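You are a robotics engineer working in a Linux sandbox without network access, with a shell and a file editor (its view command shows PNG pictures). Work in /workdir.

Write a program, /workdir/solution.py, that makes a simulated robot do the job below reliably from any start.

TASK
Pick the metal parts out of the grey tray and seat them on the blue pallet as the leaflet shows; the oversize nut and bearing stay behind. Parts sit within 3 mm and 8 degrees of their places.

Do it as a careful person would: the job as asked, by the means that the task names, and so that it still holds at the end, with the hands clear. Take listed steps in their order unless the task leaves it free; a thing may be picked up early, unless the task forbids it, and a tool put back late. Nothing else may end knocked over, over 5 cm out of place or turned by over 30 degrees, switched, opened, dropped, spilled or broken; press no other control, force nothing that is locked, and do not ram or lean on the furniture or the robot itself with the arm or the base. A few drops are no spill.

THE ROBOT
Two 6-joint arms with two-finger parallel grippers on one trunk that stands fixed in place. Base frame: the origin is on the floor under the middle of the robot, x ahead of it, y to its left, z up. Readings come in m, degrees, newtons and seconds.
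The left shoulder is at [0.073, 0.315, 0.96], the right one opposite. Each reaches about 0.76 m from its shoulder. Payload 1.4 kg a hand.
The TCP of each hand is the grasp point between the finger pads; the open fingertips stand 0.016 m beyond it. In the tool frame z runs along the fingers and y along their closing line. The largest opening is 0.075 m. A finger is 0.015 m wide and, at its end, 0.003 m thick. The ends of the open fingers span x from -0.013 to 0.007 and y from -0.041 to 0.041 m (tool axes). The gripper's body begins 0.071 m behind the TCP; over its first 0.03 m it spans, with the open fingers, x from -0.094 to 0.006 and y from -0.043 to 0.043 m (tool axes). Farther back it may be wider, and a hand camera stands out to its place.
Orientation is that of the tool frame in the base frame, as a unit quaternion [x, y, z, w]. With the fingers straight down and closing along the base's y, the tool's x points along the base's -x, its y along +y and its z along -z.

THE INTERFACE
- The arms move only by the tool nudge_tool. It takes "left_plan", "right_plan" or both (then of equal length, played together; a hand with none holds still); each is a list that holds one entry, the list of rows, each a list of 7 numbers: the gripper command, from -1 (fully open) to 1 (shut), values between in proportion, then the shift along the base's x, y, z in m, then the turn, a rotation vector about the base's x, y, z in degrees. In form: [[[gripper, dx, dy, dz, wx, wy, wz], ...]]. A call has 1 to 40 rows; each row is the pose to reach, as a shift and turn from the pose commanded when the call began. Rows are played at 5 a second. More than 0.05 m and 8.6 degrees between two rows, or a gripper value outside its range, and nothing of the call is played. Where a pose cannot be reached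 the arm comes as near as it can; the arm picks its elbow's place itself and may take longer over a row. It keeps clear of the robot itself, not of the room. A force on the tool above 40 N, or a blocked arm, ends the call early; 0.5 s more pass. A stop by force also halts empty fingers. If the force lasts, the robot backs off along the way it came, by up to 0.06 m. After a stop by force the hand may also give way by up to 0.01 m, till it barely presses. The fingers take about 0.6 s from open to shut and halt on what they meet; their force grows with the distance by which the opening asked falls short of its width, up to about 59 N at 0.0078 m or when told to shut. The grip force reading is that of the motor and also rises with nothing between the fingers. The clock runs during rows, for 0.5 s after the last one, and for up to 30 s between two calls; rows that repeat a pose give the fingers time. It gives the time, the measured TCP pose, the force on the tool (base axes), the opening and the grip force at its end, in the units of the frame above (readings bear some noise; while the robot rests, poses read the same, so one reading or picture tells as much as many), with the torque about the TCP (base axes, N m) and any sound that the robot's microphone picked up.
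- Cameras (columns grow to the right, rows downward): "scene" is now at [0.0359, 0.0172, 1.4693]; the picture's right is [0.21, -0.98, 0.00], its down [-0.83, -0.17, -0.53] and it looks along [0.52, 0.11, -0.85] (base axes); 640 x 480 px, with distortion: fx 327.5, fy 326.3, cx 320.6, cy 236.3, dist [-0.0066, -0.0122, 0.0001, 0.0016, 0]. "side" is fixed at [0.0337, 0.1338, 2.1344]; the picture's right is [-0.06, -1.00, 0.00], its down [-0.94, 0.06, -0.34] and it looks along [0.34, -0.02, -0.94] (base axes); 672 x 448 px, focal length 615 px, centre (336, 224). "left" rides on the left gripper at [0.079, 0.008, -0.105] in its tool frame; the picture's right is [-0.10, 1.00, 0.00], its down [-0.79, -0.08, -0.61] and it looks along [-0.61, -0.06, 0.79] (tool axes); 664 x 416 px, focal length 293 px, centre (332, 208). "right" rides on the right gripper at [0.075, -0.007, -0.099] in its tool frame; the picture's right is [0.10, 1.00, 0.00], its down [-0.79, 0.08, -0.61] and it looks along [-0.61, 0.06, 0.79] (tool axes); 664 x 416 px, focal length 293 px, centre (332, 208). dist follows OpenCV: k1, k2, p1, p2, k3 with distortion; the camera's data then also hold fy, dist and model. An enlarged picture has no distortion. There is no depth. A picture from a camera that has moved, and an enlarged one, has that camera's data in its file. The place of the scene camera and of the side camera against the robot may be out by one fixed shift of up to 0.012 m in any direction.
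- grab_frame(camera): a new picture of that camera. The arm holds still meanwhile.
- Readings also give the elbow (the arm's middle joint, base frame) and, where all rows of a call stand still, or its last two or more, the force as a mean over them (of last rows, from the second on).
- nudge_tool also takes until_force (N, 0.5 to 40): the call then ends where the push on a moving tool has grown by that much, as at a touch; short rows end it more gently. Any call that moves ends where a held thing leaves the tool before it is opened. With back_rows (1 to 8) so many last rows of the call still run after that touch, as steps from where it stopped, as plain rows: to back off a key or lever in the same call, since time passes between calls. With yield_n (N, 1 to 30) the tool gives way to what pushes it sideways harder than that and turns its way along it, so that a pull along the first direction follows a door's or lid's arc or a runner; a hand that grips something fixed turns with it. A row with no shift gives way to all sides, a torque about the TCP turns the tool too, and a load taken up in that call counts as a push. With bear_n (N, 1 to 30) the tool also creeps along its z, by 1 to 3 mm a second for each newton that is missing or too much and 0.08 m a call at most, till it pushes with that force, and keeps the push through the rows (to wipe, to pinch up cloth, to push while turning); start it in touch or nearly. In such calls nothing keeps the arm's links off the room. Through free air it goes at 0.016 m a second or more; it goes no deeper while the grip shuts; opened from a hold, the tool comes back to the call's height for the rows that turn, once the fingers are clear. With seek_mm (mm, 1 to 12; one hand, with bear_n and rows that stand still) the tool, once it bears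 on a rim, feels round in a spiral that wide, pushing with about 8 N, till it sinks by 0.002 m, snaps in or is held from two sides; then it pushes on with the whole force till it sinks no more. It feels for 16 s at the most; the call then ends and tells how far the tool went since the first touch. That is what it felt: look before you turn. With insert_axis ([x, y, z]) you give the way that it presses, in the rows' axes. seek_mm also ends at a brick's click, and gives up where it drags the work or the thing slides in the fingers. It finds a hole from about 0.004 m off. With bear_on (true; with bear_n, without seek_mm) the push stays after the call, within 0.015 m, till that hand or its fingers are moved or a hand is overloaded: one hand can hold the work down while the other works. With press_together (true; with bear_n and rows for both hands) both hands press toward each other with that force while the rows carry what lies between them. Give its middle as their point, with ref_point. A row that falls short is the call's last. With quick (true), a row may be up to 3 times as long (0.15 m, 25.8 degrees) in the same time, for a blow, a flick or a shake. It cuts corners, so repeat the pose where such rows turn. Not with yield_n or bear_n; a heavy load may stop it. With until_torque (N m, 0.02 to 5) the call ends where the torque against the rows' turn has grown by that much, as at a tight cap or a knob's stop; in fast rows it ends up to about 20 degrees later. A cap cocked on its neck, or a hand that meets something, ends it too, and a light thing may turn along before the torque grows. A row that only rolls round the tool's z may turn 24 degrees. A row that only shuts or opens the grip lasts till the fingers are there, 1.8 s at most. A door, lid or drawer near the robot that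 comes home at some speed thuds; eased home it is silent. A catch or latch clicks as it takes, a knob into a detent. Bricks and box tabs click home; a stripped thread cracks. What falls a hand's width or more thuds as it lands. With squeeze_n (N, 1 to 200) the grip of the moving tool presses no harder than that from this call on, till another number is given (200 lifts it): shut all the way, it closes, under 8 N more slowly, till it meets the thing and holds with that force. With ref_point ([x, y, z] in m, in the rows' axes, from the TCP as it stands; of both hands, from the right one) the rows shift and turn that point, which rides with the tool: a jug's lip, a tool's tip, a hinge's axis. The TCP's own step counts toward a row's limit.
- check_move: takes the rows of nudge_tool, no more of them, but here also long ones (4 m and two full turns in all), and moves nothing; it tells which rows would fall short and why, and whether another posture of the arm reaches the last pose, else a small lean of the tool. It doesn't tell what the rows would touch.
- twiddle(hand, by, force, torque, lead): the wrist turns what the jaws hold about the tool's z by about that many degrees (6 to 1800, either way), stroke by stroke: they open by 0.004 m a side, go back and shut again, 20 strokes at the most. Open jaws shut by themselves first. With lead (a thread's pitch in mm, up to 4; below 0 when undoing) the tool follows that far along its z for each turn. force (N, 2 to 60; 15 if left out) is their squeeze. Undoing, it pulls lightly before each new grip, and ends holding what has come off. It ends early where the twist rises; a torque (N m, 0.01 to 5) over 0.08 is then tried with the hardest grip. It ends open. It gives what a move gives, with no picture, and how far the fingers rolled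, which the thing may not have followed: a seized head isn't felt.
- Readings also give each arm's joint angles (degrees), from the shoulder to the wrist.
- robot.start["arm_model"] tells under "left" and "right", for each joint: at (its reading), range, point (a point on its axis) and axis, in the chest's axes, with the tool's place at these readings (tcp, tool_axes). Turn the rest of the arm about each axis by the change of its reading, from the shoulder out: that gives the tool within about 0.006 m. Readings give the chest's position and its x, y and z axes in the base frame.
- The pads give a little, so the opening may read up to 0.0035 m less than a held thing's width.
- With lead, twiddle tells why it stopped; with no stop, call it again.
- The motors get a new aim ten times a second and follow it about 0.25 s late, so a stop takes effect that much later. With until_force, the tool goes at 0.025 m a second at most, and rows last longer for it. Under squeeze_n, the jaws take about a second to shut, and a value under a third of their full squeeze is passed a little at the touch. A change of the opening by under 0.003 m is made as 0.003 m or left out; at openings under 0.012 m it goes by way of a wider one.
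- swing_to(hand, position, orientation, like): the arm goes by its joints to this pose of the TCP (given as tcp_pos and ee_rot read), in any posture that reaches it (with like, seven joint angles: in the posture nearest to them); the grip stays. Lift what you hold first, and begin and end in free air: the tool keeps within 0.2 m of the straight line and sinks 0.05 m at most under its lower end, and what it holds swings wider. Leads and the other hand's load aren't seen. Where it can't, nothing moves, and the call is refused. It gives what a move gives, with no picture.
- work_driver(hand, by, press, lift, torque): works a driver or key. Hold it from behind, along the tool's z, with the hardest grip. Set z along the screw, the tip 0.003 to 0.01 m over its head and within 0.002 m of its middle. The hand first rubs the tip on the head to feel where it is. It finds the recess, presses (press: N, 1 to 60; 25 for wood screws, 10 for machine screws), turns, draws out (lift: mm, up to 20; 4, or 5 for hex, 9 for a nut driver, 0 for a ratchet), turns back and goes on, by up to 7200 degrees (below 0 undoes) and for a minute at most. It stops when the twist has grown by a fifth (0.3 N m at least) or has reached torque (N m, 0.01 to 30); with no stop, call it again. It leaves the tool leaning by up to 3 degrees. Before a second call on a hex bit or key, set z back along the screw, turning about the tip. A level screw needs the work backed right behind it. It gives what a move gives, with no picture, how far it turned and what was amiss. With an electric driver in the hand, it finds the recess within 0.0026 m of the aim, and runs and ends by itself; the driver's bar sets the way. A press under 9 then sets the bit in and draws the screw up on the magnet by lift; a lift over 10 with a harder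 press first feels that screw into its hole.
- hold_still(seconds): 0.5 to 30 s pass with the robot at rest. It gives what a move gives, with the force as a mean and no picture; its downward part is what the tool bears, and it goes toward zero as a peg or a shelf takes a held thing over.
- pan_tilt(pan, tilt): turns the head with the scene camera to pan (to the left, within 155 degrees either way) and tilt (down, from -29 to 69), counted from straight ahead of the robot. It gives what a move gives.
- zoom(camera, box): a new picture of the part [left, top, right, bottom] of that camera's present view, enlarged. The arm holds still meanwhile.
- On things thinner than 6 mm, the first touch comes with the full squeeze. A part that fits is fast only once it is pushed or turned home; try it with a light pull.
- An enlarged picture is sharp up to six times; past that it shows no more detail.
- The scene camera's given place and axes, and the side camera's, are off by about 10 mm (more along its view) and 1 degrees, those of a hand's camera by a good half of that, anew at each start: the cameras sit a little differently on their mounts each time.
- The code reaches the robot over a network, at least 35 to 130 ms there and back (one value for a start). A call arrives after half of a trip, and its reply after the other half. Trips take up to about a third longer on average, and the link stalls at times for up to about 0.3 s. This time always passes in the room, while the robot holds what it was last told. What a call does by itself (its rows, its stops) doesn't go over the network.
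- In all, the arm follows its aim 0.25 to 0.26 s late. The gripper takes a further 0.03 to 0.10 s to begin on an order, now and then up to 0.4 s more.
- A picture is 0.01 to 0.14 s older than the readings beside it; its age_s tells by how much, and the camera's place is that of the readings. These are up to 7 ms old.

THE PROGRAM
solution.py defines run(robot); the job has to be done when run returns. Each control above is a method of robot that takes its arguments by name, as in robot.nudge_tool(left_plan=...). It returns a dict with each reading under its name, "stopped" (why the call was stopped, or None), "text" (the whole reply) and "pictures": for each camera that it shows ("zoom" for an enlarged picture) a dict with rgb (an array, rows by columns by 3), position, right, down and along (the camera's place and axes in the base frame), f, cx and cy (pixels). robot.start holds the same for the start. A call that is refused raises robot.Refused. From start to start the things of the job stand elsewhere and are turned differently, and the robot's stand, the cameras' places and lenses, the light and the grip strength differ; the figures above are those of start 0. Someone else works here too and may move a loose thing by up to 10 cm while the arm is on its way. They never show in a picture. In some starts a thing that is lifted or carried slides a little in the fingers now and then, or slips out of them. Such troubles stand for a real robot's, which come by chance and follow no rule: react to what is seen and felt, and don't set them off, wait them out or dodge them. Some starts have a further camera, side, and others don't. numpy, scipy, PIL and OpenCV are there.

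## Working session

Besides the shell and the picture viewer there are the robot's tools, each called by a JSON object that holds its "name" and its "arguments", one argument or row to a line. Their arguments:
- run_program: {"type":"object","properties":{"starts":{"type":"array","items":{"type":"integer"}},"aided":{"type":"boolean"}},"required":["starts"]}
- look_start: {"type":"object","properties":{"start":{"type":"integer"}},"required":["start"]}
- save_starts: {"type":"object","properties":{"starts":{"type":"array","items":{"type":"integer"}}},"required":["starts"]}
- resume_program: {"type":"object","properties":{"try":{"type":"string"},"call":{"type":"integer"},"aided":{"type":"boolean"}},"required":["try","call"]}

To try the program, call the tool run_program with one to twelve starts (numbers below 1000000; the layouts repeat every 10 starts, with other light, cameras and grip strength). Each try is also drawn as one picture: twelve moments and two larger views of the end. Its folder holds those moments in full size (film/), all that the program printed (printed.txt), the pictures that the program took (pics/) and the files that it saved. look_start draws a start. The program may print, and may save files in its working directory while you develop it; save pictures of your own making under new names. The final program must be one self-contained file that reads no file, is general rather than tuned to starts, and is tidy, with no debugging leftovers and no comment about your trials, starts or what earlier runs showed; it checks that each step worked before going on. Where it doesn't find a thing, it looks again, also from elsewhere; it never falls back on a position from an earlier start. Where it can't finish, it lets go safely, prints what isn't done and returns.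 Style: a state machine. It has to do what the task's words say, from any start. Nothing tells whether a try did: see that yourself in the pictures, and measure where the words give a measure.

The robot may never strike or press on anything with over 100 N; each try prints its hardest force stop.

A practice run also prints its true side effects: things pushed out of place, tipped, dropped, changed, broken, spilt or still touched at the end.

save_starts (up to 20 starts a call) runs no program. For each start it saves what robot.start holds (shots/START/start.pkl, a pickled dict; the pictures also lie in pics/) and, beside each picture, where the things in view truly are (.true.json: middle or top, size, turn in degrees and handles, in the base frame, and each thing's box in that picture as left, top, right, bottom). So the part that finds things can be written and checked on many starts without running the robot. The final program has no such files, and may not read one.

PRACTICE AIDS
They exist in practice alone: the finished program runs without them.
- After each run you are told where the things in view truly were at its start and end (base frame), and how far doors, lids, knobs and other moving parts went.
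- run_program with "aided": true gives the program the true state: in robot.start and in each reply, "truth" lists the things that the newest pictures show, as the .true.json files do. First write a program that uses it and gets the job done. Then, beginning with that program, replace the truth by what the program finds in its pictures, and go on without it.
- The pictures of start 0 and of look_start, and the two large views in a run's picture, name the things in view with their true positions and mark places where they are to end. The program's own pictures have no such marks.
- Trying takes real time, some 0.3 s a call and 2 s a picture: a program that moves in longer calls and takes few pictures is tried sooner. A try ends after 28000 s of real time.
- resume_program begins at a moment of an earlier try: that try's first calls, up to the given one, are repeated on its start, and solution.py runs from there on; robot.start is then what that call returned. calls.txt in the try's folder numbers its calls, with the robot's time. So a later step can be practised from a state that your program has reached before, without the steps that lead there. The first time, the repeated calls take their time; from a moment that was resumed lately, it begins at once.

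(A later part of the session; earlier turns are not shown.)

```bash
cd /workdir/dev; cat arm.py; cat kin.py | sed -n 1,260p
```

```text
# ---------------------------------------------------------------- the arms

TIP = np.array([0.005, 0.0, 0.016])  # the fingertips' corner that the hand's camera sees, in the tool's frame
FULL_OPENING = 0.075
PARK = np.array([-52, 2, 92, 80, 90, 0]) * DEG
FRICTION = np.array([0.28, 0.74, 0.48, 0.42, 0.36, 0.3]) * DEG  # how far each joint trails its command
PLAY = np.array([0.05, 0.1, 0.1, 0.1, 0.1, 0.1]) * DEG  # the least change that counts as a motion
ERROR_SPREAD = np.repeat([0.04, 0.02, 0.025, 0.02, 0.012], [6, 4, 3, 2, 3])  # see Arm.adopt


def finger_back(z):
    """The tool's x of a finger's slanted edge at the tool's z."""
    return np.interp(z, [-0.054, -0.04, -0.019, 0.016], [-0.094, -0.054, -0.03, -0.005])


def finger_thickness(z):
    return np.interp(z, [-0.049, -0.011, 0.016], [0.022, 0.007, 0.003])


def loads(q):
    """Stand-ins for gravity's torque on the joints."""
    _, lean, elbow, bend, roll, _ = np.moveaxis(q, -1, 0)
    upper, fore, pitch = np.sin(lean), np.sin(lean + elbow - FORE_SKEW), lean + elbow + bend - math.pi
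    hand, none = -np.sin(pitch) * np.sin(roll), 0 * lean
    return np.stack([none, upper + 0.8 * fore + 0.25 * hand - 1.3, fore + 0.3 * hand - 0.95, hand,
                     np.cos(roll) * np.cos(pitch), none], -1)


def eased(count):
    part = np.arange(1, count + 1) / count
    return part * part * (3 - 2 * part) if count > 3 else part


def enlarged(link, camera, lens, points, most):
    """A picture of that camera, enlarged round these points as far as they allow; lens is a whole view of it."""
    if points is not None:
        pixels = np.clip(lens.pixels(points), 0, lens.size)
        half = lens.size / 2 * max(1 / most, (np.ptp(pixels, axis=0) / lens.size).max())
        if half[0] < 0.45 * lens.size[0]:
            middle = np.clip((pixels.min(0) + pixels.max(0)) / 2, half, lens.size - half)
            box = np.r_[middle - half, middle + half].round(1).tolist()
            return View(link.call("zoom", camera=camera, box=box)["pictures"]["zoom"])
    return View(link.call("grab_frame", camera=camera)["pictures"][camera])


class Arm:
    """One arm: its readings, what is known of their errors, its camera and its motion."""

    def __init__(self, link, hand):
        self.link, self.hand = link, hand
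        self.read(link.robot.start)
        self.command, self.way, self.grip = self.q, np.zeros(6), -1.0
        self.unsure = self.stopped = False
        self.lens = View(link.robot.start["pictures"][hand])
        self.mount = inv(forward(hand, self.q)) @ self.lens.frame
        self.sightings, self.offset = [], np.zeros(3)
        self.adopt(np.zeros(len(ERROR_SPREAD)))

    def read(self, reply):
        q = np.radians(np.delete(reply[self.hand + "_joint angles"], 2))
        places = forward(self.hand, q + np.r_[np.zeros((1, 6)), 1e-5 * np.eye(6)])[:, :3, 3]
        slope, miss = (places[1:] - places[0]).T / 1e-5, reply[self.hand + "_tcp_pos"] - places[0]
        self.q = q + slope.T @ np.linalg.solve(slope @ slope.T + 0.02 * np.eye(3), miss)
        self.opening = reply[self.hand + "_gripper_width"]

    def adopt(self, errors):
        """Takes on these errors: the joints' offsets and sag, the base's shift and tilt, and the hand's twist."""
        self.errors, foot = errors, shoulder(self.hand)
        self.base = pose(rot([*errors[13:15], 0]), foot + errors[10:13]) @ pose(shift=-foot)
        self.twist = pose(rot(errors[15:]), TIP) @ pose(shift=-TIP)

    def drift(self, q):
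        return self.errors[:6] + np.r_[0, self.errors[6:10], 0] * loads(q)

    def tool(self, q=None):
        """Where the tool truly is at these readings."""
        q = self.q if q is None else q
        return self.base @ forward(self.hand, q + self.drift(q)) @ self.twist

    def solve(self, tools, margin=0.03):
        """The readings at which the tool truly has these poses; not a number where it cannot."""
        bent = inverse(self.hand, inv(self.base) @ tools @ inv(self.twist))
        q = bent - self.drift(bent - self.drift(bent))
        fine = within_range(q, margin) & within_range(inverse(self.hand, pose(shift=-self.offset) @ tools), margin)
        return np.where((fine & ~cramped(self.hand, q, 0.4 * margin))[..., None], q, np.nan)

    def learn(self, known, view, fit):
        """Refits the arm's errors to all its sightings of known things; gives how far off this one still seems."""
        noise = 4 * fit.covariance + hinged(inv(fit.frame) @ self.tool(), [0.7 * MM] * 3 + [0.003] * 3)
        self.sightings.append((self.q, self.mount @ inv(view.frame) @ fit.frame, known,
                               np.linalg.inv(np.linalg.cholesky(noise))))
        qs, seen, knowns, weights = (np.array(column) for column in zip(*self.sightings))

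        def misses(errors):
            self.adopt(errors)
            steps = step_between(self.tool(qs) @ seen, knowns)
            return np.r_[(weights @ steps[..., None]).ravel(), errors / ERROR_SPREAD]

        self.adopt(least_squares(misses, self.errors, x_scale=0.01, loss="soft_l1", f_scale=3).x)
        self.offset = (self.tool(qs) - forward(self.hand, qs))[:, :3, 3].mean(0)
        return self.tool() @ seen[-1] @ inv(known)

    def look(self, points=None, most=6.0):
        """A picture of the hand's camera: all of it, or enlarged round these points."""
        tool, opening = self.tool(), self.opening
        self.lens.frame = tool @ self.mount
        view = enlarged(self.link, self.hand, self.lens, points, most)
        view.frame, view.hides = self.lens.frame, lambda places: self.hides(apply(inv(tool), places), opening)
        return view

    def hides(self, points, opening):
        """Which points, given in the tool's frame, the fingers or the gripper's body hide from the camera."""
        eye, half, margin = self.mount[:3, 3], opening / 2, 1.2 * MM
        run = points - eye

        def crossing(axis, level):
            part = (level - eye[axis]) / np.where(np.abs(run[..., axis]) < 1e-9, 1e-9, run[..., axis])
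            return (part > 0) & (part < 1), np.moveaxis(eye + part[..., None] * run, -1, 0)

        met, (x, y, z) = crossing(0, 0.007)
        finger = (z < TIP[2] + margin) & (np.abs(y) > half - margin) & (np.abs(y) < half + finger_thickness(z) + margin)
        hidden = met & (finger | (z < -0.055))
        for side in (-1, 1):
            met, (x, y, z) = crossing(1, side * (half - 0.4 * MM))
            hidden |= met & (z < TIP[2] + margin) & (x < 0.007 + margin) & (x > finger_back(z) - margin)
        return hidden

    def send(self, commands):
        """Plays joint commands as rows of tool poses; tells whether all were played."""
        steps, last = [], self.command
        for q in commands:
            gap = step_between(forward(self.hand, last), forward(self.hand, q))
            count = int(max(length(gap[:3]) / 0.044, length(gap[3:]) / 0.135)) + 1
            steps += list(np.linspace(last, q, count + 1)[1:])
            last = q
        while steps:
            origin, tools = forward(self.hand, self.command), forward(self.hand, np.array(steps[:40]))
            turns = np.degrees(rotvec(tools[:, :3, :3] @ origin[:3, :3].T))
            count = np.argmax(np.r_[length(turns) > 150, True])
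            rows = np.c_[[self.grip] * len(tools), tools[:, :3, 3] - origin[:3, 3], turns][:count]
            reply = self.link.call("nudge_tool", **{self.hand + "_plan": [rows.tolist()]})
            self.stopped = bool(reply["stopped"])
            if self.stopped or "out of reach" in reply["text"]:
                self.command, self.way, self.unsure = self.q, np.zeros(6), True
                return False
            self.command, steps = steps[count - 1], steps[count:]
        return True

    def follow(self, path):
        """Moves through joint readings, leading each joint by its friction; tells whether it was not stopped."""
        commands, last = [], self.q
        for q in path:
            moving = np.abs(q - last) > PLAY
            self.way, last = np.where(moving, np.sign(q - last), self.way), np.where(moving, q, last)
            commands.append(q + self.way * FRICTION)
        return self.send(commands)

    def settle(self, q):
        """Commands joint angles outright: rows are relative, so after one fell short the command is not known."""
        tool = forward(self.hand, q)
        try:
            reply = self.link.call("swing_to", hand=self.hand, position=tool[:3, 3].tolist(),
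                                   orientation=Rotation.from_matrix(tool[:3, :3]).as_quat().tolist(),
                                   like=np.insert(np.degrees(q), 2, 0).tolist())
        except self.link.robot.Refused:
            return
        self.unsure = bool(reply["stopped"])
        self.command, self.way = self.q if self.unsure else q, np.zeros(6)

    def swing(self, *stops):
        """Moves by the joints through free air to each of these readings; tells whether it came near them all."""
        for stop in stops:
            gap = step_between(forward(self.hand, self.q), forward(self.hand, stop))
            rows = max(length(gap[:3]), length(gap[3:]) / 3.2, np.abs(stop - self.q).max() / 3.7) / 0.029
            self.follow(self.q + np.outer(eased(int(rows) + 2), stop - self.q))
            if self.stopped:
                return False
            if self.unsure or np.abs(stop - self.q).max() > 2.5 * DEG:
                if DEBUG: log('SETTLE', self.unsure, (stop - self.q) / DEG)
                self.settle(stop)
            if np.abs(stop - self.q).max() > 3.5 * DEG:
                return False
        return True

    def glide(self, *tools, pace=0.012):
        """Moves the tool in straight lines through these poses; tells whether it could."""
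        path, last = [], self.tool()
        for tool in tools:
            gap = step_between(last, tool)
            parts = eased(int(max(length(gap[:3]), length(gap[3:]) / 5) / pace) + 2)
            path.append(self.solve(moved(last, np.outer(parts, gap)), 0.0))
            last = tool
        path = np.concatenate(path)
        return not np.isnan(path[-1, 0]) and self.follow(path[~np.isnan(path[:, 0])])

    def alight(self, tool, rise, across, along):
        """Comes down on a pose from rise above it, anew while it misses by more than across or, in height, along.

        Gives the pose that it aimed at in the end, or None if something is in the way.
        """
        aim = tool
        for attempt in range(5):
            if not self.glide(raised(aim, 0.01 if attempt else rise), aim):
                return None
            if (self.tool() - aim)[2, 3] > 6 * MM:
                self.glide(aim)
            miss = (self.tool() - tool)[:3, 3]
            if DEBUG: log('miss', miss * 1e3)
            if length(miss) > 9 * MM:
                return None
            if length(miss[:2]) < across and abs(miss[2]) < along:
                break
            aim = pose(shift=-0.45 * miss) @ aim
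        return aim

    def aim_opening(self, opening):
        """Sets the opening that the next rows ask for."""
        self.grip = float(np.clip(1 - 2 * opening / FULL_OPENING, -1, 1))

    def aimed_opening(self):
        return (1 - self.grip) / 2 * FULL_OPENING

    def set_opening(self, opening):
        self.aim_opening(opening)
        return self.send([self.command] * 2)

    def find_fingertips(self):
        """Places the camera on the tool by the open fingertips: the tops of what darkens when the fingers open."""
        self.set_opening(0.01)
        shut = self.look(apply(self.tool(), TIP + corners([0.012, 0.05, 0.012])))
        self.set_opening(FULL_OPENING)
        opened = self.look(apply(self.tool(), TIP + corners([0.012, 0.05, 0.012])))
        before, after = (view.smooth(1.0).sum(-1) for view in (shut, opened))
        before = before * np.median(after[:40] / (before[:40] + 1e-4))
        dark = cv2.morphologyEx((after < 0.55 * before).astype(np.uint8), cv2.MORPH_OPEN, np.ones((3, 3), np.uint8))
        count, labels, stats, _ = cv2.connectedComponentsWithStats(dark)
        if count < 3:
            return False
        pixels = []
        for label in 1 + np.argsort(-stats[1:, cv2.CC_STAT_AREA])[:2]:
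            rows, columns = np.nonzero(labels == label)
            pixels.append([columns[rows <= rows.min() + opened.focal[0] / 130].mean(), rows.min() - 0.5])
        rays = unit(opened.rays(sorted(pixels))) @ self.mount[:3, :3].T
        tips = TIP + np.outer([-1, 1], Y) * (self.opening / 2 + 1.5 * MM)
        across = np.eye(3) - rays[:, :, None] * rays[:, None, :]
        place = np.linalg.solve(across.sum(0), (across @ tips[:, :, None]).sum(0))[:, 0]
        if length(across[0] @ (tips[0] - place)) > 1.5 * MM or length(place - self.mount[:3, 3]) > 0.035:
            return False
        self.mount = pose(self.mount[:3, :3], place)
        return True


class Head:
    """The scene camera; trim is the turn that levels it."""

    def __init__(self, link):
        self.link, self.trim = link, np.eye(4)
        self.whole, self.closeups = None, []

    def turn(self, pan, tilt):
        self.link.call("pan_tilt", pan=pan, tilt=tilt)
        self.whole = None

    def level(self, frame):
        """Turns the picture of the room about the camera until that frame stands upright; gives the frame."""
        before = self.whole.frame
        self.whole.frame = turned(before, onto(frame[:3, 2], Z))
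        self.trim = self.trim @ inv(before) @ self.whole.frame
        return self.whole.frame @ inv(before) @ frame

    def look(self, points=None, most=6.0):
        view = enlarged(self.link, "scene", self.whole, points, most)
        view.frame = view.frame @ self.trim
        if points is None:
            self.whole, self.closeups = view, []
        return view

    def closeup(self, centre, radius=0.045):
        """The sharpest picture round a point, taken anew unless one since the last whole picture shows it."""
        points = centre + corners([radius, radius, 0.01])
        for view in self.closeups:
            if view.holds(view.pixels(points)).all():
                return view
        self.closeups.append(self.look(points))
        return self.closeups[-1]


class Link:
    """The robot's calls, with the arms' readings kept up to date."""

    def __init__(self, robot):
        self.robot = robot
        self.arms = [Arm(self, hand) for hand in SIDE]
        self.head = Head(self)

    def call(self, name, **arguments):
        reply = getattr(self.robot, name)(**arguments)
        if "left_tcp_pos" in reply:
            for arm in self.arms:
                arm.read(reply)
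        return reply
"""Seats the drive kit's parts from the grey tray on the blue pallet, in the leaflet's order.

A state machine (class Job) surveys the table with the head camera, plans one move, carries it out under the hand
cameras and surveys again. Lengths are in metres and angles in radians; poses are 4 x 4 matrices.
"""
import collections
import functools
import itertools
import math

import cv2
import numpy as np
from scipy.optimize import least_squares
from scipy.spatial.transform import Rotation

# ---------------------------------------------------------------- geometry

MM, DEG = 0.001, math.pi / 180
X, Y, Z = np.eye(3)


def rot(vectors):
    """Rotation matrices of rotation vectors."""
    vectors = np.asarray(vectors, float)
    if vectors.ndim == 1:
        return cv2.Rodrigues(vectors)[0]
    return Rotation.from_rotvec(vectors.reshape(-1, 3)).as_matrix().reshape(vectors.shape + (3,))


def rotvec(matrix):
    return Rotation.from_matrix(matrix).as_rotvec()


def about(axis, angles):
    """Rotation matrices for angles about one unit axis."""
    cross = np.cross(np.eye(3), axis)
    return np.eye(3) + np.multiply.outer(np.sin(angles), cross) + np.multiply.outer(1 - np.cos(angles), cross @ cross)


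def pose(matrix=np.eye(3), shift=(0, 0, 0)):
    out = np.zeros(np.broadcast_shapes(np.shape(matrix)[:-2], np.shape(shift)[:-1]) + (4, 4))
    out[..., :3, :3], out[..., :3, 3], out[..., 3, 3] = matrix, shift, 1
    return out


def inv(frame):
    back = np.swapaxes(frame[..., :3, :3], -1, -2)
    return pose(back, -(back @ frame[..., :3, 3:])[..., 0])


def apply(frame, points):
    """Points of a frame (or of each of many frames) in the frame outside it."""
    shift = frame[:3, 3] if frame.ndim == 2 else frame[..., None, :3, 3]
    return np.asarray(points, float) @ np.swapaxes(frame[..., :3, :3], -1, -2) + shift


def raised(frame, height):
    return pose(shift=np.multiply.outer(height, Z)) @ frame


def turned(frame, matrix):
    """The frame turned about its own origin, by a rotation given in the outer axes."""
    return pose(matrix @ frame[..., :3, :3], frame[..., :3, 3])


def moved(frame, step):
    return frame @ pose(rot(step[..., 3:]), step[..., :3])


def step_between(frame, other):
    change = inv(frame) @ other
    return np.concatenate([change[..., :3, 3], rotvec(change[..., :3, :3])], -1)


def unit(vector):
    vector = np.asarray(vector, float)
    return vector / (np.linalg.norm(vector, axis=-1, keepdims=True) + 1e-12)


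def length(vector):
    return np.linalg.norm(vector, axis=-1)


def onto(vector, other):
    """The shortest rotation that takes one direction onto another."""
    axis = np.cross(vector, other)
    return rot(unit(axis) * math.atan2(length(axis), np.dot(vector, other)))


def levelled(frame):
    return turned(frame, onto(frame[:3, 2], Z))


def span(reach, step):
    """Values from -reach to reach, with zero among them."""
    return np.arange(-int(reach / step + 0.01), int(reach / step + 0.01) + 1) * step


def grid(*axes):
    return np.stack(np.meshgrid(*axes, indexing="ij"), -1).reshape(-1, len(axes))


def corners(half_sizes):
    return grid(*[[-half, half] for half in half_sizes])


# ---------------------------------------------------------------- kinematics

SIDE = {"left": -1.0, "right": 1.0}
DOWN = np.diag([-1.0, 1.0, -1.0])
UPPER, FORE, FORE_SKEW = 0.264, math.hypot(0.245, 0.06), math.atan2(0.06, 0.245)  # the arm's links
WRIST, HAND, CRANK = 0.074, 0.1663, 0.044
LOW = np.array([-148, -88, 2, -88, 2, -118]) * DEG  # the joints' limits
HIGH = np.array([75, 118, 175, 88, 178, 118]) * DEG
BULK = np.vstack([grid([-0.094, 0.006], [-0.052, 0.052], [-0.065, -0.175]), grid([0.1], [-0.02, 0.02], [-0.11]),
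                  grid([0], [-0.04, 0.04], [0.016])])  # the hand's outermost points, in the tool's frame


def shoulder(hand):
    return np.array([0.06, -0.3 * SIDE[hand], 0.96])


def links(hand, q):
    """The frames of the six joints and of the tool, for joint angles."""
    s, frames, frame = SIDE[hand], [], pose(shift=shoulder(hand))
    axes = (s * Z, Y, Y, Y, -s * X, -s * Z)
    steps = (0 * X, 0.02 * X, UPPER * Z, [0.245, 0, 0.06], -WRIST * Z, 0 * X)
    for axis, step, turn in zip(axes, steps, np.moveaxis(q - np.array([0, 0, 90, 90, 90, 0]) * DEG, -1, 0)):
        frame = frame @ pose(about(axis, turn), step)
        frames.append(frame)
    return frames + [frame @ pose(DOWN, [-CRANK, 0, -HAND])]


def forward(hand, q):
    return links(hand, q)[-1]


def inverse(hand, tools):
    """Joint angles (elbow up) for tool poses; not a number beyond the arm's length."""
    s, axes = SIDE[hand], tools[..., :3, :3]
    x, y, z = np.moveaxis(tools[..., :3, 3] + axes @ [-CRANK, 0, -HAND] - shoulder(hand), -1, 0)
    yaw = np.arctan2(y, x)
    cos, sin = np.cos(yaw)[..., None], np.sin(yaw)[..., None]
    outward, across = cos * axes[..., 0, :] + sin * axes[..., 1, :], cos * axes[..., 1, :] - sin * axes[..., 0, :]
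    roll = -np.arcsin(np.clip(across[..., 2], -1, 1))
    pitch = np.arctan2(-outward[..., 2], -axes[..., 2, 2])
    spin = np.arctan2(across[..., 0], across[..., 1])
    reach, height = np.hypot(x, y) - 0.02 + WRIST * np.sin(pitch), z + WRIST * np.cos(pitch)
    bend = (reach ** 2 + height ** 2 - UPPER ** 2 - FORE ** 2) / (2 * UPPER * FORE)
    bend = np.arccos(np.where(np.abs(bend) <= 1, bend, np.nan))
    lean = np.arctan2(reach, height) - np.arctan2(FORE * np.sin(bend), UPPER + FORE * np.cos(bend))
    elbow = bend + FORE_SKEW
    return np.stack([s * yaw, lean, elbow, pitch - lean - elbow + math.pi, math.pi / 2 + s * roll, s * spin], -1)


def within_range(q, margin):
    """Whether joint angles keep this margin to their limits, and a wider one to a straight elbow."""
    return ((q > LOW + margin) & (q < HIGH - margin)).all(-1) & (q[..., 2] > FORE_SKEW + 0.14 + 3 * margin)


def cramped(hand, q, margin=0.0):
    """Whether the hand would come too near the robot's own trunk at these joint angles."""
    x, y, z = np.moveaxis(apply(forward(hand, q), BULK), -1, 0)
    return ((x < 0.175 + margin - 0.02 * (z > 0.92)) & (np.abs(y) < 0.5) & (z < 1.12)).any(-1)


def tool_turn(yaw, pitch):
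    """Fingers down, leaning by pitch toward the direction yaw, closing line level."""
    return about(Z, yaw) @ about(-Y, pitch) @ DOWN
```

```bash
cd /workdir/dev; cat moved.py; cat base.py; cat shapes.py | sed -n 1,400p | grep -n -E "Kind\(|class Kind|holds|def |entry" | head -60; grep -n "class Seat" -A28 pallet.py
```

```text
# when things moved while not in a hand (from the truth of aided runs)
import pickle,sys,numpy as np
np.set_printoptions(precision=3,suppress=True)
for run in sys.argv[1].split(','):
    R=pickle.load(open('/workdir/runs/%s/rec.pkl'%run,'rb')); last={}
    for i,(n,k,a) in enumerate(R['log']):
        for t in a.get('truth') or []:
            name=t.get('name') or t.get('thing')
            if not any(w in name for w in sys.argv[2].split(',')): continue
            p=np.array(t['centre'])
            if name in last and np.linalg.norm(p-last[name][1])>.0025: print(run,name,'calls',last[name][0],i+1,last[name][1],'->',p,t['yaw'])
            last[name]=(i+1,p)
for _f in ('kin','vis','shapes','pallet','arm','find','plan'): exec(open(f'/workdir/dev/{_f}.py').read())
import pickle,json,glob,sys,time
from scipy.optimize import least_squares
np.set_printoptions(precision=2,suppress=True,linewidth=190)
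from mont import mont
from PIL import Image
def loadpic(path):
    j=json.load(open(path[:-4]+'.json')); j['rgb']=np.array(Image.open(path).convert('RGB')); return j
def draw(view,frame,model,scale=1,crop=None,im=None,col=(0,0,255)):
    if im is None: im=cv2.resize(view.rgb[:,:,::-1].copy(),None,fx=scale,fy=scale,interpolation=cv2.INTER_CUBIC)
    E=edges_in_sight(model,view,frame); P=apply(frame,E.points)
    U=(view.pixels(P[E.seen])+.5)*scale-.5
    for u in U:
        if abs(u).max()<5000: cv2.circle(im,tuple(int(x) for x in u*8),6,col,-1,cv2.LINE_AA,3)
    if crop and len(U): im=cv2.getRectSubPix(im,(crop,crop),tuple(map(float,(U.max(0)+U.min(0))/2)))
    return im
DEBUG=False
class Replay:
    """plays back a recorded run call by call"""
    class Refused(Exception): pass
    def __init__(s,folder):
        s.folder=folder; R=pickle.load(open(folder+'/rec.pkl','rb')); s.start,s.log,s.notes=R['start'],R['log'],R['notes']; s.i=0
        files=sorted((f for f in glob.glob(folder+'/pics/*.png') if '/000_' not in f),key=lambda f:int(f.split('/')[-1].split('_')[0]))
        s.files=dict(zip([i for i,l in enumerate(s.log) if l[2]['pictures']],files))
    def reply(s,i):
        a=dict(s.log[i][2]); a['pictures']={c:dict(p,rgb=np.array(Image.open(s.files[i]).convert('RGB'))) for c,p in a['pictures'].items()}
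        return a
    def __getattr__(s,name):
        def f(**k):
            assert s.log[s.i][0]==name,(s.i+1,s.log[s.i][0],name)
            s.i+=1; return s.reply(s.i-1)
        return f
def opening(folder):
    r=Replay(folder); link=Link(r); scene=Scene(link.head)
    for arm in link.arms:
        arm.swing(np.array([-25,-5,88,55,90,0])*DEG); ok=arm.find_fingertips(); arm.swing(PARK)
    link.head.turn(0,55)
    ok=scene.survey([apply(a.tool(),hand_points(a,a.opening)) for a in link.arms])
    return r,link,scene
def restored(s):
    """scene and calibrated arms from run 014"""
    r=Replay(f'/workdir/runs/014_start{s}'); link=Link(r); scene=Scene(link.head); n=r.notes[-1]
    _,scene.pallet.frame,scene.tray.frame,parts,scene.bare,scene.tall,C,cal=n
    link.head.whole=View(r.reply(13)['pictures']['scene']); link.head.whole.frame=C
    scene.table.height=scene.tray.frame[2,3]-.117; scene.foam.height=scene.tray.frame[2,3]-.053; scene.pallet.frame[2,3]=scene.deck.height=scene.table.height+.025
    scene.parts=[Part(KINDS[k],f,scene.foam) for k,f in parts]
    for a,(e,m) in zip(link.arms,cal): a.adopt(e); a.mount=m; a.q=PARK
    return link,scene
10:    def unhidden(self, edges, eye):
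26:    def __init__(self, profile, marks=(), plain=(), count=40):
36:    def contains(self, points):
41:    def edges(self, eye):
61:    def gleam(self, eye, up):
78:    def __init__(self, *sizes):
84:    def contains(self, points):
90:    def edges(self, eye):
108:    def __init__(self, flats, height, face, slope, mouth, bore):
116:    def contains(self, points):
122:    def edges(self, eye):
138:def ring(bore, radius, height, inner, outer):
144:class Kind:
151:    holds: for each way to take it, the closing line's turn from its y (degrees), the width between the pads and the
155:    def __init__(self, name, count, shape, rests, sides=0, hue=None, holds=()):
157:        self.sides, self.hue, self.holds = sides, hue, holds
158:        self.leans = np.radians([abs(rest - 20) for rest in rests if rest in (0, 180) and holds and name != "screw"])
162:    def can_bear(self, other):
166:    def resting(self, tip, yaws, places):
174:    Kind("screw", 2,
177:         rests=[86.2, 180], holds=[(0, 18, 44)]),
178:    Kind("bush", 2,
181:         rests=[0, 100.3, 180], hue=0.57, holds=[(0, 22, 9)]),
182:    Kind("collar", 2, Turned(ring(10, 16, 14, 0.8, 0.75)), rests=[0, 90], hue=0.88, holds=[(0, 32, 4)]),
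183:    Kind("pulley", 1,
186:         rests=[0, 90, 127, 180], holds=[(0, 22, 17)]),
187:    Kind("bearing", 1, Turned(ring(10, 23.5, 14, 0.85, 1), marks=[(13.95, 14, BLUE_IN), (19.95, 14, BLUE_OUT)]),
188:         rests=[0, 90], hue=0.36, holds=[(0, 47, 6.5)]),
189:    Kind("nut", 2, Nut(24, 13, 10.7, 0.5, 7.9, 7), rests=[0, 90], sides=6, holds=[(0, 24, 6)]),
190:    Kind("key", 2, Key(56, 20, 12, 0.6), rests=[0, 90], sides=2, holds=[(0, 20, 5), (90, 56, 5)]),
191:    Kind("oversize nut", 1, Nut(32, 18, 14.8, 0.53, 10.9, 9.6), rests=[0], sides=6),
192:    Kind("oversize bearing", 1, Turned(ring(15, 27.5, 13, 1, 1), marks=[(19, 13, BRIGHT_IN), (24, 13, DARK_IN)]),
202:    def __init__(self, kind, frame, ground=None, sunk=0.0, propped=False):
207:    def middle(self):
211:    def up(self):
214:    def stands_flat(self):
218:    def shift_to(self, frame):
222:    def edges(self, eye):
233:    def cover(self, view, margin=0.0):
4:class Seat:
5-    """A place on the pallet: a pin (radius, height) or a pocket (outline, depth), in the pallet's frame."""
6-
7-    def __init__(self, kind, x, y, pin=None, pocket=None):
8-        self.kind, self.pin, self.pocket = KINDS[kind], pin, pocket
9-        self.middle = np.array([x, y, 0]) * MM
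10-        self.frame = pose(shift=self.middle - (pocket[1] if pocket else 0) * Z)
11-        self.entry = pin[1] if pin else pocket[1]
12-        self.filled = False
13-
14-
15-def leaflet_seats():
16-    """The seats in the order of the leaflet's steps."""
17-    hole, ring = (circle(6.5 * MM, 20), 18 * MM), (circle(24 * MM, 48), 5 * MM)
18-    six, slot = (hexagon(25 * MM, 4, 2 * MM), 5 * MM), (rectangle(57 * MM, 21 * MM, (12, 5), 3 * MM), 4 * MM)
19-    return [Seat("screw", -96, 54, pocket=hole), Seat("screw", -40, 54, pocket=hole),
20-            Seat("bush", 30, 54, pin=(7.5 * MM, 16 * MM)), Seat("bush", 92, 54, pin=(7.5 * MM, 16 * MM)),
21-            Seat("collar", -96, 0, pin=(9.5 * MM, 12 * MM)), Seat("collar", -40, 0, pin=(9.5 * MM, 12 * MM)),
22-            Seat("pulley", 26, 0, pin=(4.6 * MM, 18 * MM)), Seat("bearing", 92, 2, pocket=ring),
23-            Seat("nut", -98, -54, pocket=six), Seat("nut", -46, -54, pocket=six),
24-            Seat("key", 18, -54, pocket=slot), Seat("key", 88, -54, pocket=slot)]
25-
26-
27-class Pallet:
28-    """Origin in the middle of the top face, x along the long side, the label toward -y."""
29-
30-    LENGTH, WIDTH, HEIGHT = 0.26, 0.172, 0.025
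31-
32-    def __init__(self):
```

```bash
cd /workdir/dev; cat shapes.py; sed -n 1,110p pallet.py
```

```text
# ---------------------------------------------------------------- the parts' shapes

MARCH = np.cumsum(np.linspace(0.3, 3.2, 34)) * MM  # the steps along a line of sight


class Solid:
    """A part in its own frame: z is up when it is seated, the origin is the middle of its foot."""

    def unhidden(self, edges, eye):
        """These edges, without the points that the part itself hides from eye."""
        index = np.flatnonzero(edges.seen)
        points = edges.points[index]
        ray = points[:, None] + unit(eye - points)[:, None] * MARCH[:, None]
        edges.seen = edges.seen.copy()
        edges.seen[index] = ~self.contains(ray).any(1)
        return edges


class Turned(Solid):
    """A solid of revolution; profile is its section (radius, height in mm), counter-clockwise.

    marks: circles of colour on it (radius, height, look). plain: the corners of the profile that show no edge.
    """

    def __init__(self, profile, marks=(), plain=(), count=40):
        self.profile = np.array(profile, float) * MM
        self.marks, self.plain, self.count = marks, plain, count
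        self.radius, self.height = self.profile.max(0)
        rings = [circle(radius, 16)[0] + height * Z for radius, height in self.profile]
        self.hull, self.pieces = np.vstack(rings), [np.vstack(pair) for pair in zip(rings, rings[1:])]
        section = np.zeros((int(self.height * 1e4) + 3, int(self.radius * 1e4) + 3), np.uint8)
        cv2.fillPoly(section, [np.round(self.profile * 1e4).astype(np.int32) + [0, 1]], 1)
        self.section = cv2.erode(section, np.ones((3, 3), np.uint8)).astype(bool)

    def contains(self, points):
        rows = np.clip(points[..., 2] * 1e4 + 1.5, 0, self.section.shape[0] - 1).astype(int)
        columns = np.minimum(np.hypot(points[..., 0], points[..., 1]) * 1e4 + 0.5, self.section.shape[1] - 1)
        return self.section[rows, columns.astype(int)]

    def edges(self, eye):
        edges = Edges()
        runs = np.roll(self.profile, -1, 0) - self.profile
        _, out = circle(1, self.count)
        along = np.cross(Z, out)
        for i, (radius, height) in enumerate(self.profile):
            if radius > 0 and i not in self.plain:
                points = radius * out + height * Z
                faces = [facing(points, run[1] * out - run[0] * Z, eye) for run in (runs[i - 1], runs[i])]
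                widths = [face * np.linalg.norm(run) for face, run in zip(faces, (runs[i - 1], runs[i]))]
                outline = faces[0] * faces[1] < 0
                edges.add(points, along, out, ANY, (outline & (np.maximum(*faces) > 0.08))
                          | (np.minimum(*widths) > 0.35 * MM), np.where(outline, 1.0, 0.6))
            if abs(runs[i][0]) < 1e-7 and runs[i][1] > 4 * MM:
                points, side = flanks(eye, radius, height + MM, height + runs[i][1] - MM, int(runs[i][1] / MM / 1.5))
                edges.add(points, Z, side, ANY, math.hypot(eye[0], eye[1]) > 2 * radius)
        for radius, height, look in self.marks:
            edges.add((radius * out + height * Z) * MM, along, out, look, True, 1.5)
        return self.unhidden(edges.done(), eye)

    def gleam(self, eye, up):
        """For one that lies on its side: the points that mirror the room above, and points just outside its outline."""
        inner, outer = [], []
        _, out = circle(1, 36)
        for (radius, low), (other, high) in zip(self.profile, self.profile[1:]):
            if radius == other and high > low + 0.5 * MM:
                toward = unit(eye - (low + high) / 2 * Z)
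                shows = out[(out @ toward > 0.3) & (2 * (out @ toward) * (out @ up) - toward @ up > 0.25)]
                heights = np.linspace(low, high, int((high - low) / MM / 2) + 2)[:, None, None] * Z
                inner.append((radius * shows + heights).reshape(-1, 3))
                outer.append(flanks(eye, radius + 1.5 * MM, low, high, len(heights))[0])
        return np.vstack(inner), np.vstack(outer)


class Key(Solid):
    """A bar with round ends; sizes are its length, width, height and chamfer in mm."""

    def __init__(self, *sizes):
        self.length, self.width, self.height, self.chamfer = np.array(sizes) * MM
        self.radius = self.length / 2
        self.hull = np.vstack([stadium(self.length, self.width, 6)[0] + z * Z for z in (0, self.height)])
        self.pieces = [self.hull]

    def contains(self, points):
        beyond = np.maximum(np.abs(points[..., 0]) - (self.length - self.width) / 2, 0)
        depth = self.width / 2 - np.hypot(beyond, points[..., 1])
        level = self.height / 2 - np.abs(points[..., 2] - self.height / 2)
        return (np.minimum(depth, level) > 1e-4) & (depth + level > self.chamfer + 1e-4)

    def edges(self, eye):
        edges = Edges()
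        rim, out = stadium(self.length, self.width, 18)
        along, c = np.cross(Z, out), self.chamfer
        for up, level in ((Z, self.height * Z), (-Z, 0 * Z)):
            flat, wall = facing(rim + level, up, eye), facing(rim + level, out, eye)
            edges.add(rim + level - c * out, along, out, ANY, flat > 0.08)
            edges.add(rim + level - c * up, along, out, ANY, (wall > 0.08) & (flat < 0.08))
        for end in (-1, 1):
            middle = end * X * (self.length - self.width) / 2
            points, side = flanks(eye - middle, self.width / 2, 2 * MM, self.height - 2 * MM, 6)
            edges.add(points + middle, Z, side, ANY, side[:, 0] * end > 0)
        return self.unhidden(edges.done(), eye)


class Nut(Solid):
    """A hexagon nut, sized in mm; face, mouth and bore are radii, and slope is that of its corners' chamfer."""

    def __init__(self, flats, height, face, slope, mouth, bore):
        self.flats, self.height, self.face, self.mouth, self.bore = np.array([flats, height, face, mouth, bore]) * MM
        self.slope = slope
        self.radius = self.flats / math.sqrt(3)
        self.normals = circle(1, 6)[1]
        self.hull = np.vstack([hexagon(self.flats, 2, 0)[0] + z * Z for z in (0, self.height)])
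        self.pieces = [self.hull]

    def contains(self, points):
        radius = np.hypot(points[..., 0], points[..., 1])
        level = self.height / 2 - np.abs(points[..., 2] - self.height / 2) - 1e-4
        cut = np.maximum(np.maximum((radius - self.face) * self.slope, self.mouth - radius), 0)
        return ((points @ self.normals.T).max(-1) < self.flats / 2 - 1e-4) & (radius > self.bore) & (level > cut)

    def edges(self, eye):
        edges = Edges()
        rim, out = hexagon(self.flats, 9, 0.8 * MM)
        drop = np.maximum(np.linalg.norm(rim, axis=1, keepdims=True) - self.face, 0) * self.slope
        mouth, radial = circle(self.mouth, 32)
        for up, level in ((Z, self.height * Z), (-Z, 0 * Z)):
            edges.add(rim + level - drop * up, np.cross(Z, out), out, ANY)
            edges.add(mouth + level, np.cross(Z, radial), radial, ANY, (eye - level) @ up > 0, 0.6)
        for turn in np.arange(6) * math.pi / 3:
            side = rot(turn * Z) @ X
            points = side * self.radius + np.linspace(2.5 * MM, self.height - 2.5 * MM, 6)[:, None] * Z
            walls = [facing(points, rot(k * math.pi / 6 * Z) @ side, eye) for k in (-1, 1)]
            edges.add(points, Z, side, ANY, np.maximum(*walls) > 0.1, np.where(walls[0] * walls[1] < 0, 1.0, 0.4))
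        return self.unhidden(edges.done(), eye)


def ring(bore, radius, height, inner, outer):
    """The section of a ring with these chamfers."""
    return [(bore + inner, 0), (radius - outer, 0), (radius, outer), (radius, height - outer), (radius - outer, height),
            (bore + inner, height), (bore, height - inner), (bore, inner)]


class Kind:
    """A sort of part.

    count: how many of it the kit has.
    rests: the tips about its x (degrees) at which it lies still, the usual one first.
    sides: how many turns about its axis look alike (0 for a round part).
    hue: its green over its red, None for steel.
    holds: for each way to take it, the closing line's turn from its y (degrees), the width between the pads and the
    fingertips' height over its foot (mm).
    """

    def __init__(self, name, count, shape, rests, sides=0, hue=None, holds=()):
        self.name, self.count, self.shape, self.rests = name, count, shape, np.radians(rests)
        self.sides, self.hue, self.holds = sides, hue, holds
        self.leans = np.radians([abs(rest - 20) for rest in rests if rest in (0, 180) and holds and name != "screw"])
        self.middle = shape.height / 2 * Z
        self.turns = pose(about(Z, np.linspace(0, 2 * math.pi, sides or 24, endpoint=False)))

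    def can_bear(self, other):
        """Whether it is so wide and flat that a part of that kind may stay lying on it."""
        return other.leans.size and self.shape.radius > other.shape.radius + 3 * MM and self.shape.height < 20 * MM

    def resting(self, tip, yaws, places):
        """Its poses when it touches the ground at this tip, its middle over these points of the ground."""
        axes = about(X, tip)
        height = ((self.middle - self.shape.hull) @ axes[2]).max()
        return pose(about(Z, yaws) @ axes, places + height * Z) @ pose(shift=-self.middle)


KINDS = {kind.name: kind for kind in (
    Kind("screw", 2,
         Turned([(0, 0), (5, 0), (6, 1), (6, 45), (9, 45), (9, 56), (8, 57), (5.4, 57), (5.4, 51), (0, 51)],
                plain=(3, 8)),
         rests=[86.2, 180], holds=[(0, 18, 44)]),
    Kind("bush", 2,
         Turned([(8.3, 0), (14.7, 0), (15, 0.3), (15, 2.8), (14.7, 3.1), (11, 3.1), (11, 24.8), (10.8, 25), (8.2, 25),
                 (8, 24.8), (8, 0.3)]),
         rests=[0, 100.3, 180], hue=0.57, holds=[(0, 22, 9)]),
    Kind("collar", 2, Turned(ring(10, 16, 14, 0.8, 0.75)), rests=[0, 90], hue=0.88, holds=[(0, 32, 4)]),
    Kind("pulley", 1,
         Turned([(5, 0), (19, 0), (19, 1), (17, 1), (17, 14), (19, 14), (19, 15), (11.2, 15), (11.2, 25.5), (10.7, 26),
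                 (5.65, 26), (5, 25.35)], plain=(3, 4)),
         rests=[0, 90, 127, 180], holds=[(0, 22, 17)]),
    Kind("bearing", 1, Turned(ring(10, 23.5, 14, 0.85, 1), marks=[(13.95, 14, BLUE_IN), (19.95, 14, BLUE_OUT)]),
         rests=[0, 90], hue=0.36, holds=[(0, 47, 6.5)]),
    Kind("nut", 2, Nut(24, 13, 10.7, 0.5, 7.9, 7), rests=[0, 90], sides=6, holds=[(0, 24, 6)]),
    Kind("key", 2, Key(56, 20, 12, 0.6), rests=[0, 90], sides=2, holds=[(0, 20, 5), (90, 56, 5)]),
    Kind("oversize nut", 1, Nut(32, 18, 14.8, 0.53, 10.9, 9.6), rests=[0], sides=6),
    Kind("oversize bearing", 1, Turned(ring(15, 27.5, 13, 1, 1), marks=[(19, 13, BRIGHT_IN), (24, 13, DARK_IN)]),
         rests=[0]))}


class Part:
    """A part with its pose.

    ground: what it lies loose on. sunk: how deep it stands in a pocket. propped: it leans or lies on something else.
    """

    def __init__(self, kind, frame, ground=None, sunk=0.0, propped=False):
        self.kind, self.frame, self.ground, self.sunk, self.propped = kind, frame, ground, sunk, propped
        self.handled = self.doubted = False

    @property
    def middle(self):
        return apply(self.frame, self.kind.middle)

    @property
    def up(self):
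        return self.frame[2, :3]

    def stands_flat(self):
        foot = apply(self.frame, self.kind.shape.hull)[:, 2].min()
        return abs(self.up[2]) > math.cos(3 * DEG) and abs(foot - self.ground.height) < 2 * MM

    def shift_to(self, frame):
        """How far its outline would move at the most."""
        return length(apply(frame, self.kind.shape.hull) - apply(self.frame, self.kind.shape.hull)).max()

    def edges(self, eye):
        """Its edges; its walls mirror the ground, so their outlines count for little."""
        edges = self.kind.shape.edges(eye)
        if self.sunk:
            edges.seen = edges.seen & (edges.points[:, 2] > self.sunk)
        if self.ground or self.sunk:
            heights = edges.points @ self.up
            faint = (heights < heights.min() + 1.6 * MM) | (np.abs(edges.along @ self.up) > 0.9)
            edges.weight = edges.weight * np.where(faint, 0.3, 1.0)
        return edges

    def cover(self, view, margin=0.0):
        return np.any([view.silhouette(apply(self.frame, piece), margin) for piece in self.kind.shape.pieces], 0)

# ---------------------------------------------------------------- the pallet and the tray

class Seat:
    """A place on the pallet: a pin (radius, height) or a pocket (outline, depth), in the pallet's frame."""

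    def __init__(self, kind, x, y, pin=None, pocket=None):
        self.kind, self.pin, self.pocket = KINDS[kind], pin, pocket
        self.middle = np.array([x, y, 0]) * MM
        self.frame = pose(shift=self.middle - (pocket[1] if pocket else 0) * Z)
        self.entry = pin[1] if pin else pocket[1]
        self.filled = False


def leaflet_seats():
    """The seats in the order of the leaflet's steps."""
    hole, ring = (circle(6.5 * MM, 20), 18 * MM), (circle(24 * MM, 48), 5 * MM)
    six, slot = (hexagon(25 * MM, 4, 2 * MM), 5 * MM), (rectangle(57 * MM, 21 * MM, (12, 5), 3 * MM), 4 * MM)
    return [Seat("screw", -96, 54, pocket=hole), Seat("screw", -40, 54, pocket=hole),
            Seat("bush", 30, 54, pin=(7.5 * MM, 16 * MM)), Seat("bush", 92, 54, pin=(7.5 * MM, 16 * MM)),
            Seat("collar", -96, 0, pin=(9.5 * MM, 12 * MM)), Seat("collar", -40, 0, pin=(9.5 * MM, 12 * MM)),
            Seat("pulley", 26, 0, pin=(4.6 * MM, 18 * MM)), Seat("bearing", 92, 2, pocket=ring),
            Seat("nut", -98, -54, pocket=six), Seat("nut", -46, -54, pocket=six),
            Seat("key", 18, -54, pocket=slot), Seat("key", 88, -54, pocket=slot)]


class Pallet:
    """Origin in the middle of the top face, x along the long side, the label toward -y."""

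    LENGTH, WIDTH, HEIGHT = 0.26, 0.172, 0.025

    def __init__(self):
        self.seats = leaflet_seats()
        self.frame = self.view = None
        self.box = corners([self.LENGTH / 2, self.WIDTH / 2, self.HEIGHT / 2]) - self.HEIGHT / 2 * Z

    def part_in(self, seat):
        return Part(seat.kind, self.frame @ seat.frame, sunk=-seat.frame[2, 3])

    def seated(self):
        return [self.part_in(seat) for seat in self.seats if seat.filled]

    def features(self):
        """Outlines, in the room, of all that belongs on the blue face: label, pins, holes and seated parts."""
        yield apply(self.frame, corners([55 * MM, 5.5 * MM, 0]) - 78 * MM * Y)
        for seat in self.seats:
            if seat.filled:
                yield apply(self.frame @ seat.frame, seat.kind.shape.hull)
            elif seat.pin or seat.entry > 10 * MM:
                radius, height = seat.pin or (8 * MM, 0)
                yield apply(self.frame, seat.middle + np.vstack([circle(radius, 12)[0] + z * Z for z in (0, height)]))

    def posts(self):
        """What stands on the pallet, as upright cylinders: foot, radius, height."""
        for seat in self.seats:
            shape = seat.kind.shape
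            if seat.filled and isinstance(shape, Key):
                for x in (-18, 0, 18):
                    yield seat.frame[:3, 3] + x * MM * X, shape.width / 2, shape.height
            elif seat.filled:
                yield seat.frame[:3, 3], shape.radius, shape.height
            elif seat.pin:
                yield (seat.middle, *seat.pin)

    def edges(self, eye):
        edges = Edges()
        rim, out = rectangle(self.LENGTH, self.WIDTH, (40, 26), 8 * MM)
        top = facing(rim, out + Z, eye)[:, None] < 0
        edges.add(rim - 0.9 * MM * np.where(top, out, Z), np.cross(Z, out), out, BLUE_IN, facing(rim, out, eye) < 0)
        rim, out = rectangle(110 * MM, 11 * MM, (20, 3), 2 * MM)
        edges.add(rim - 78 * MM * Y, np.cross(Z, out), out, BLUE_OUT)
        for seat in self.seats:
            if not seat.filled:
                (self.pin_edges if seat.pin else self.pocket_edges)(edges, seat, eye)
        edges.done()
        for foot, radius, height in self.posts():
            own = np.linalg.norm(edges.points[:, :2] - foot[:2], axis=1) < radius + 0.1 * MM
            edges.seen = edges.seen & (own | ~behind_cylinder(edges.points, eye, foot, radius + MM, height + MM))
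        return edges

    @staticmethod
    def pin_edges(edges, seat, eye):
        (radius, height), chamfer = seat.pin, 2 * MM
        rim, out = circle(radius, 24)
        rim, along = rim + seat.middle, np.cross(Z, out)
        wall, cone = facing(rim, out, eye), facing(rim + height * Z, out + Z, eye)
        edges.add(rim, along, out, BLUE_OUT, wall > 0.1)
        edges.add(rim + (height - chamfer) * Z, along, out, BLUE_OUT, (wall < 0) & (cone > 0.05))
        edges.add(rim + height * Z - chamfer * out, along, out, BLUE_OUT, cone < -0.05)
        points, side = flanks(eye - seat.middle, radius, 2 * MM, height - 3 * MM, 5)
        edges.add(points + seat.middle, Z, side, BLUE_OUT, np.linalg.norm((eye - seat.middle)[:2]) > 0.05)

    @staticmethod
    def pocket_edges(edges, seat, eye):
        (rim, out), depth = seat.pocket
        rim, along, deep = rim + seat.middle, np.cross(Z, out), depth > 10 * MM
        wall = facing(rim, -out, eye) > 0.3
        edges.add(rim - 1.4 * MM * Z, along, out, DARK_IN, wall | (deep & (facing(rim, Z - out, eye) > 0.1)), 0.7)
        if not deep:
            edges.add(rim - depth * Z, along, out, BRIGHT_IN, wall, 0.5)


class Tray:
    """Origin in the middle of the rim's top, y along the long side."""

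    OUTER, INNER, FOAM = (0.298, 0.398), (0.2701, 0.3681), (0.2633, 0.3621)
    HEIGHT, DEPTH = 0.117, 0.053

    def __init__(self):
        self.frame = self.view = None
```

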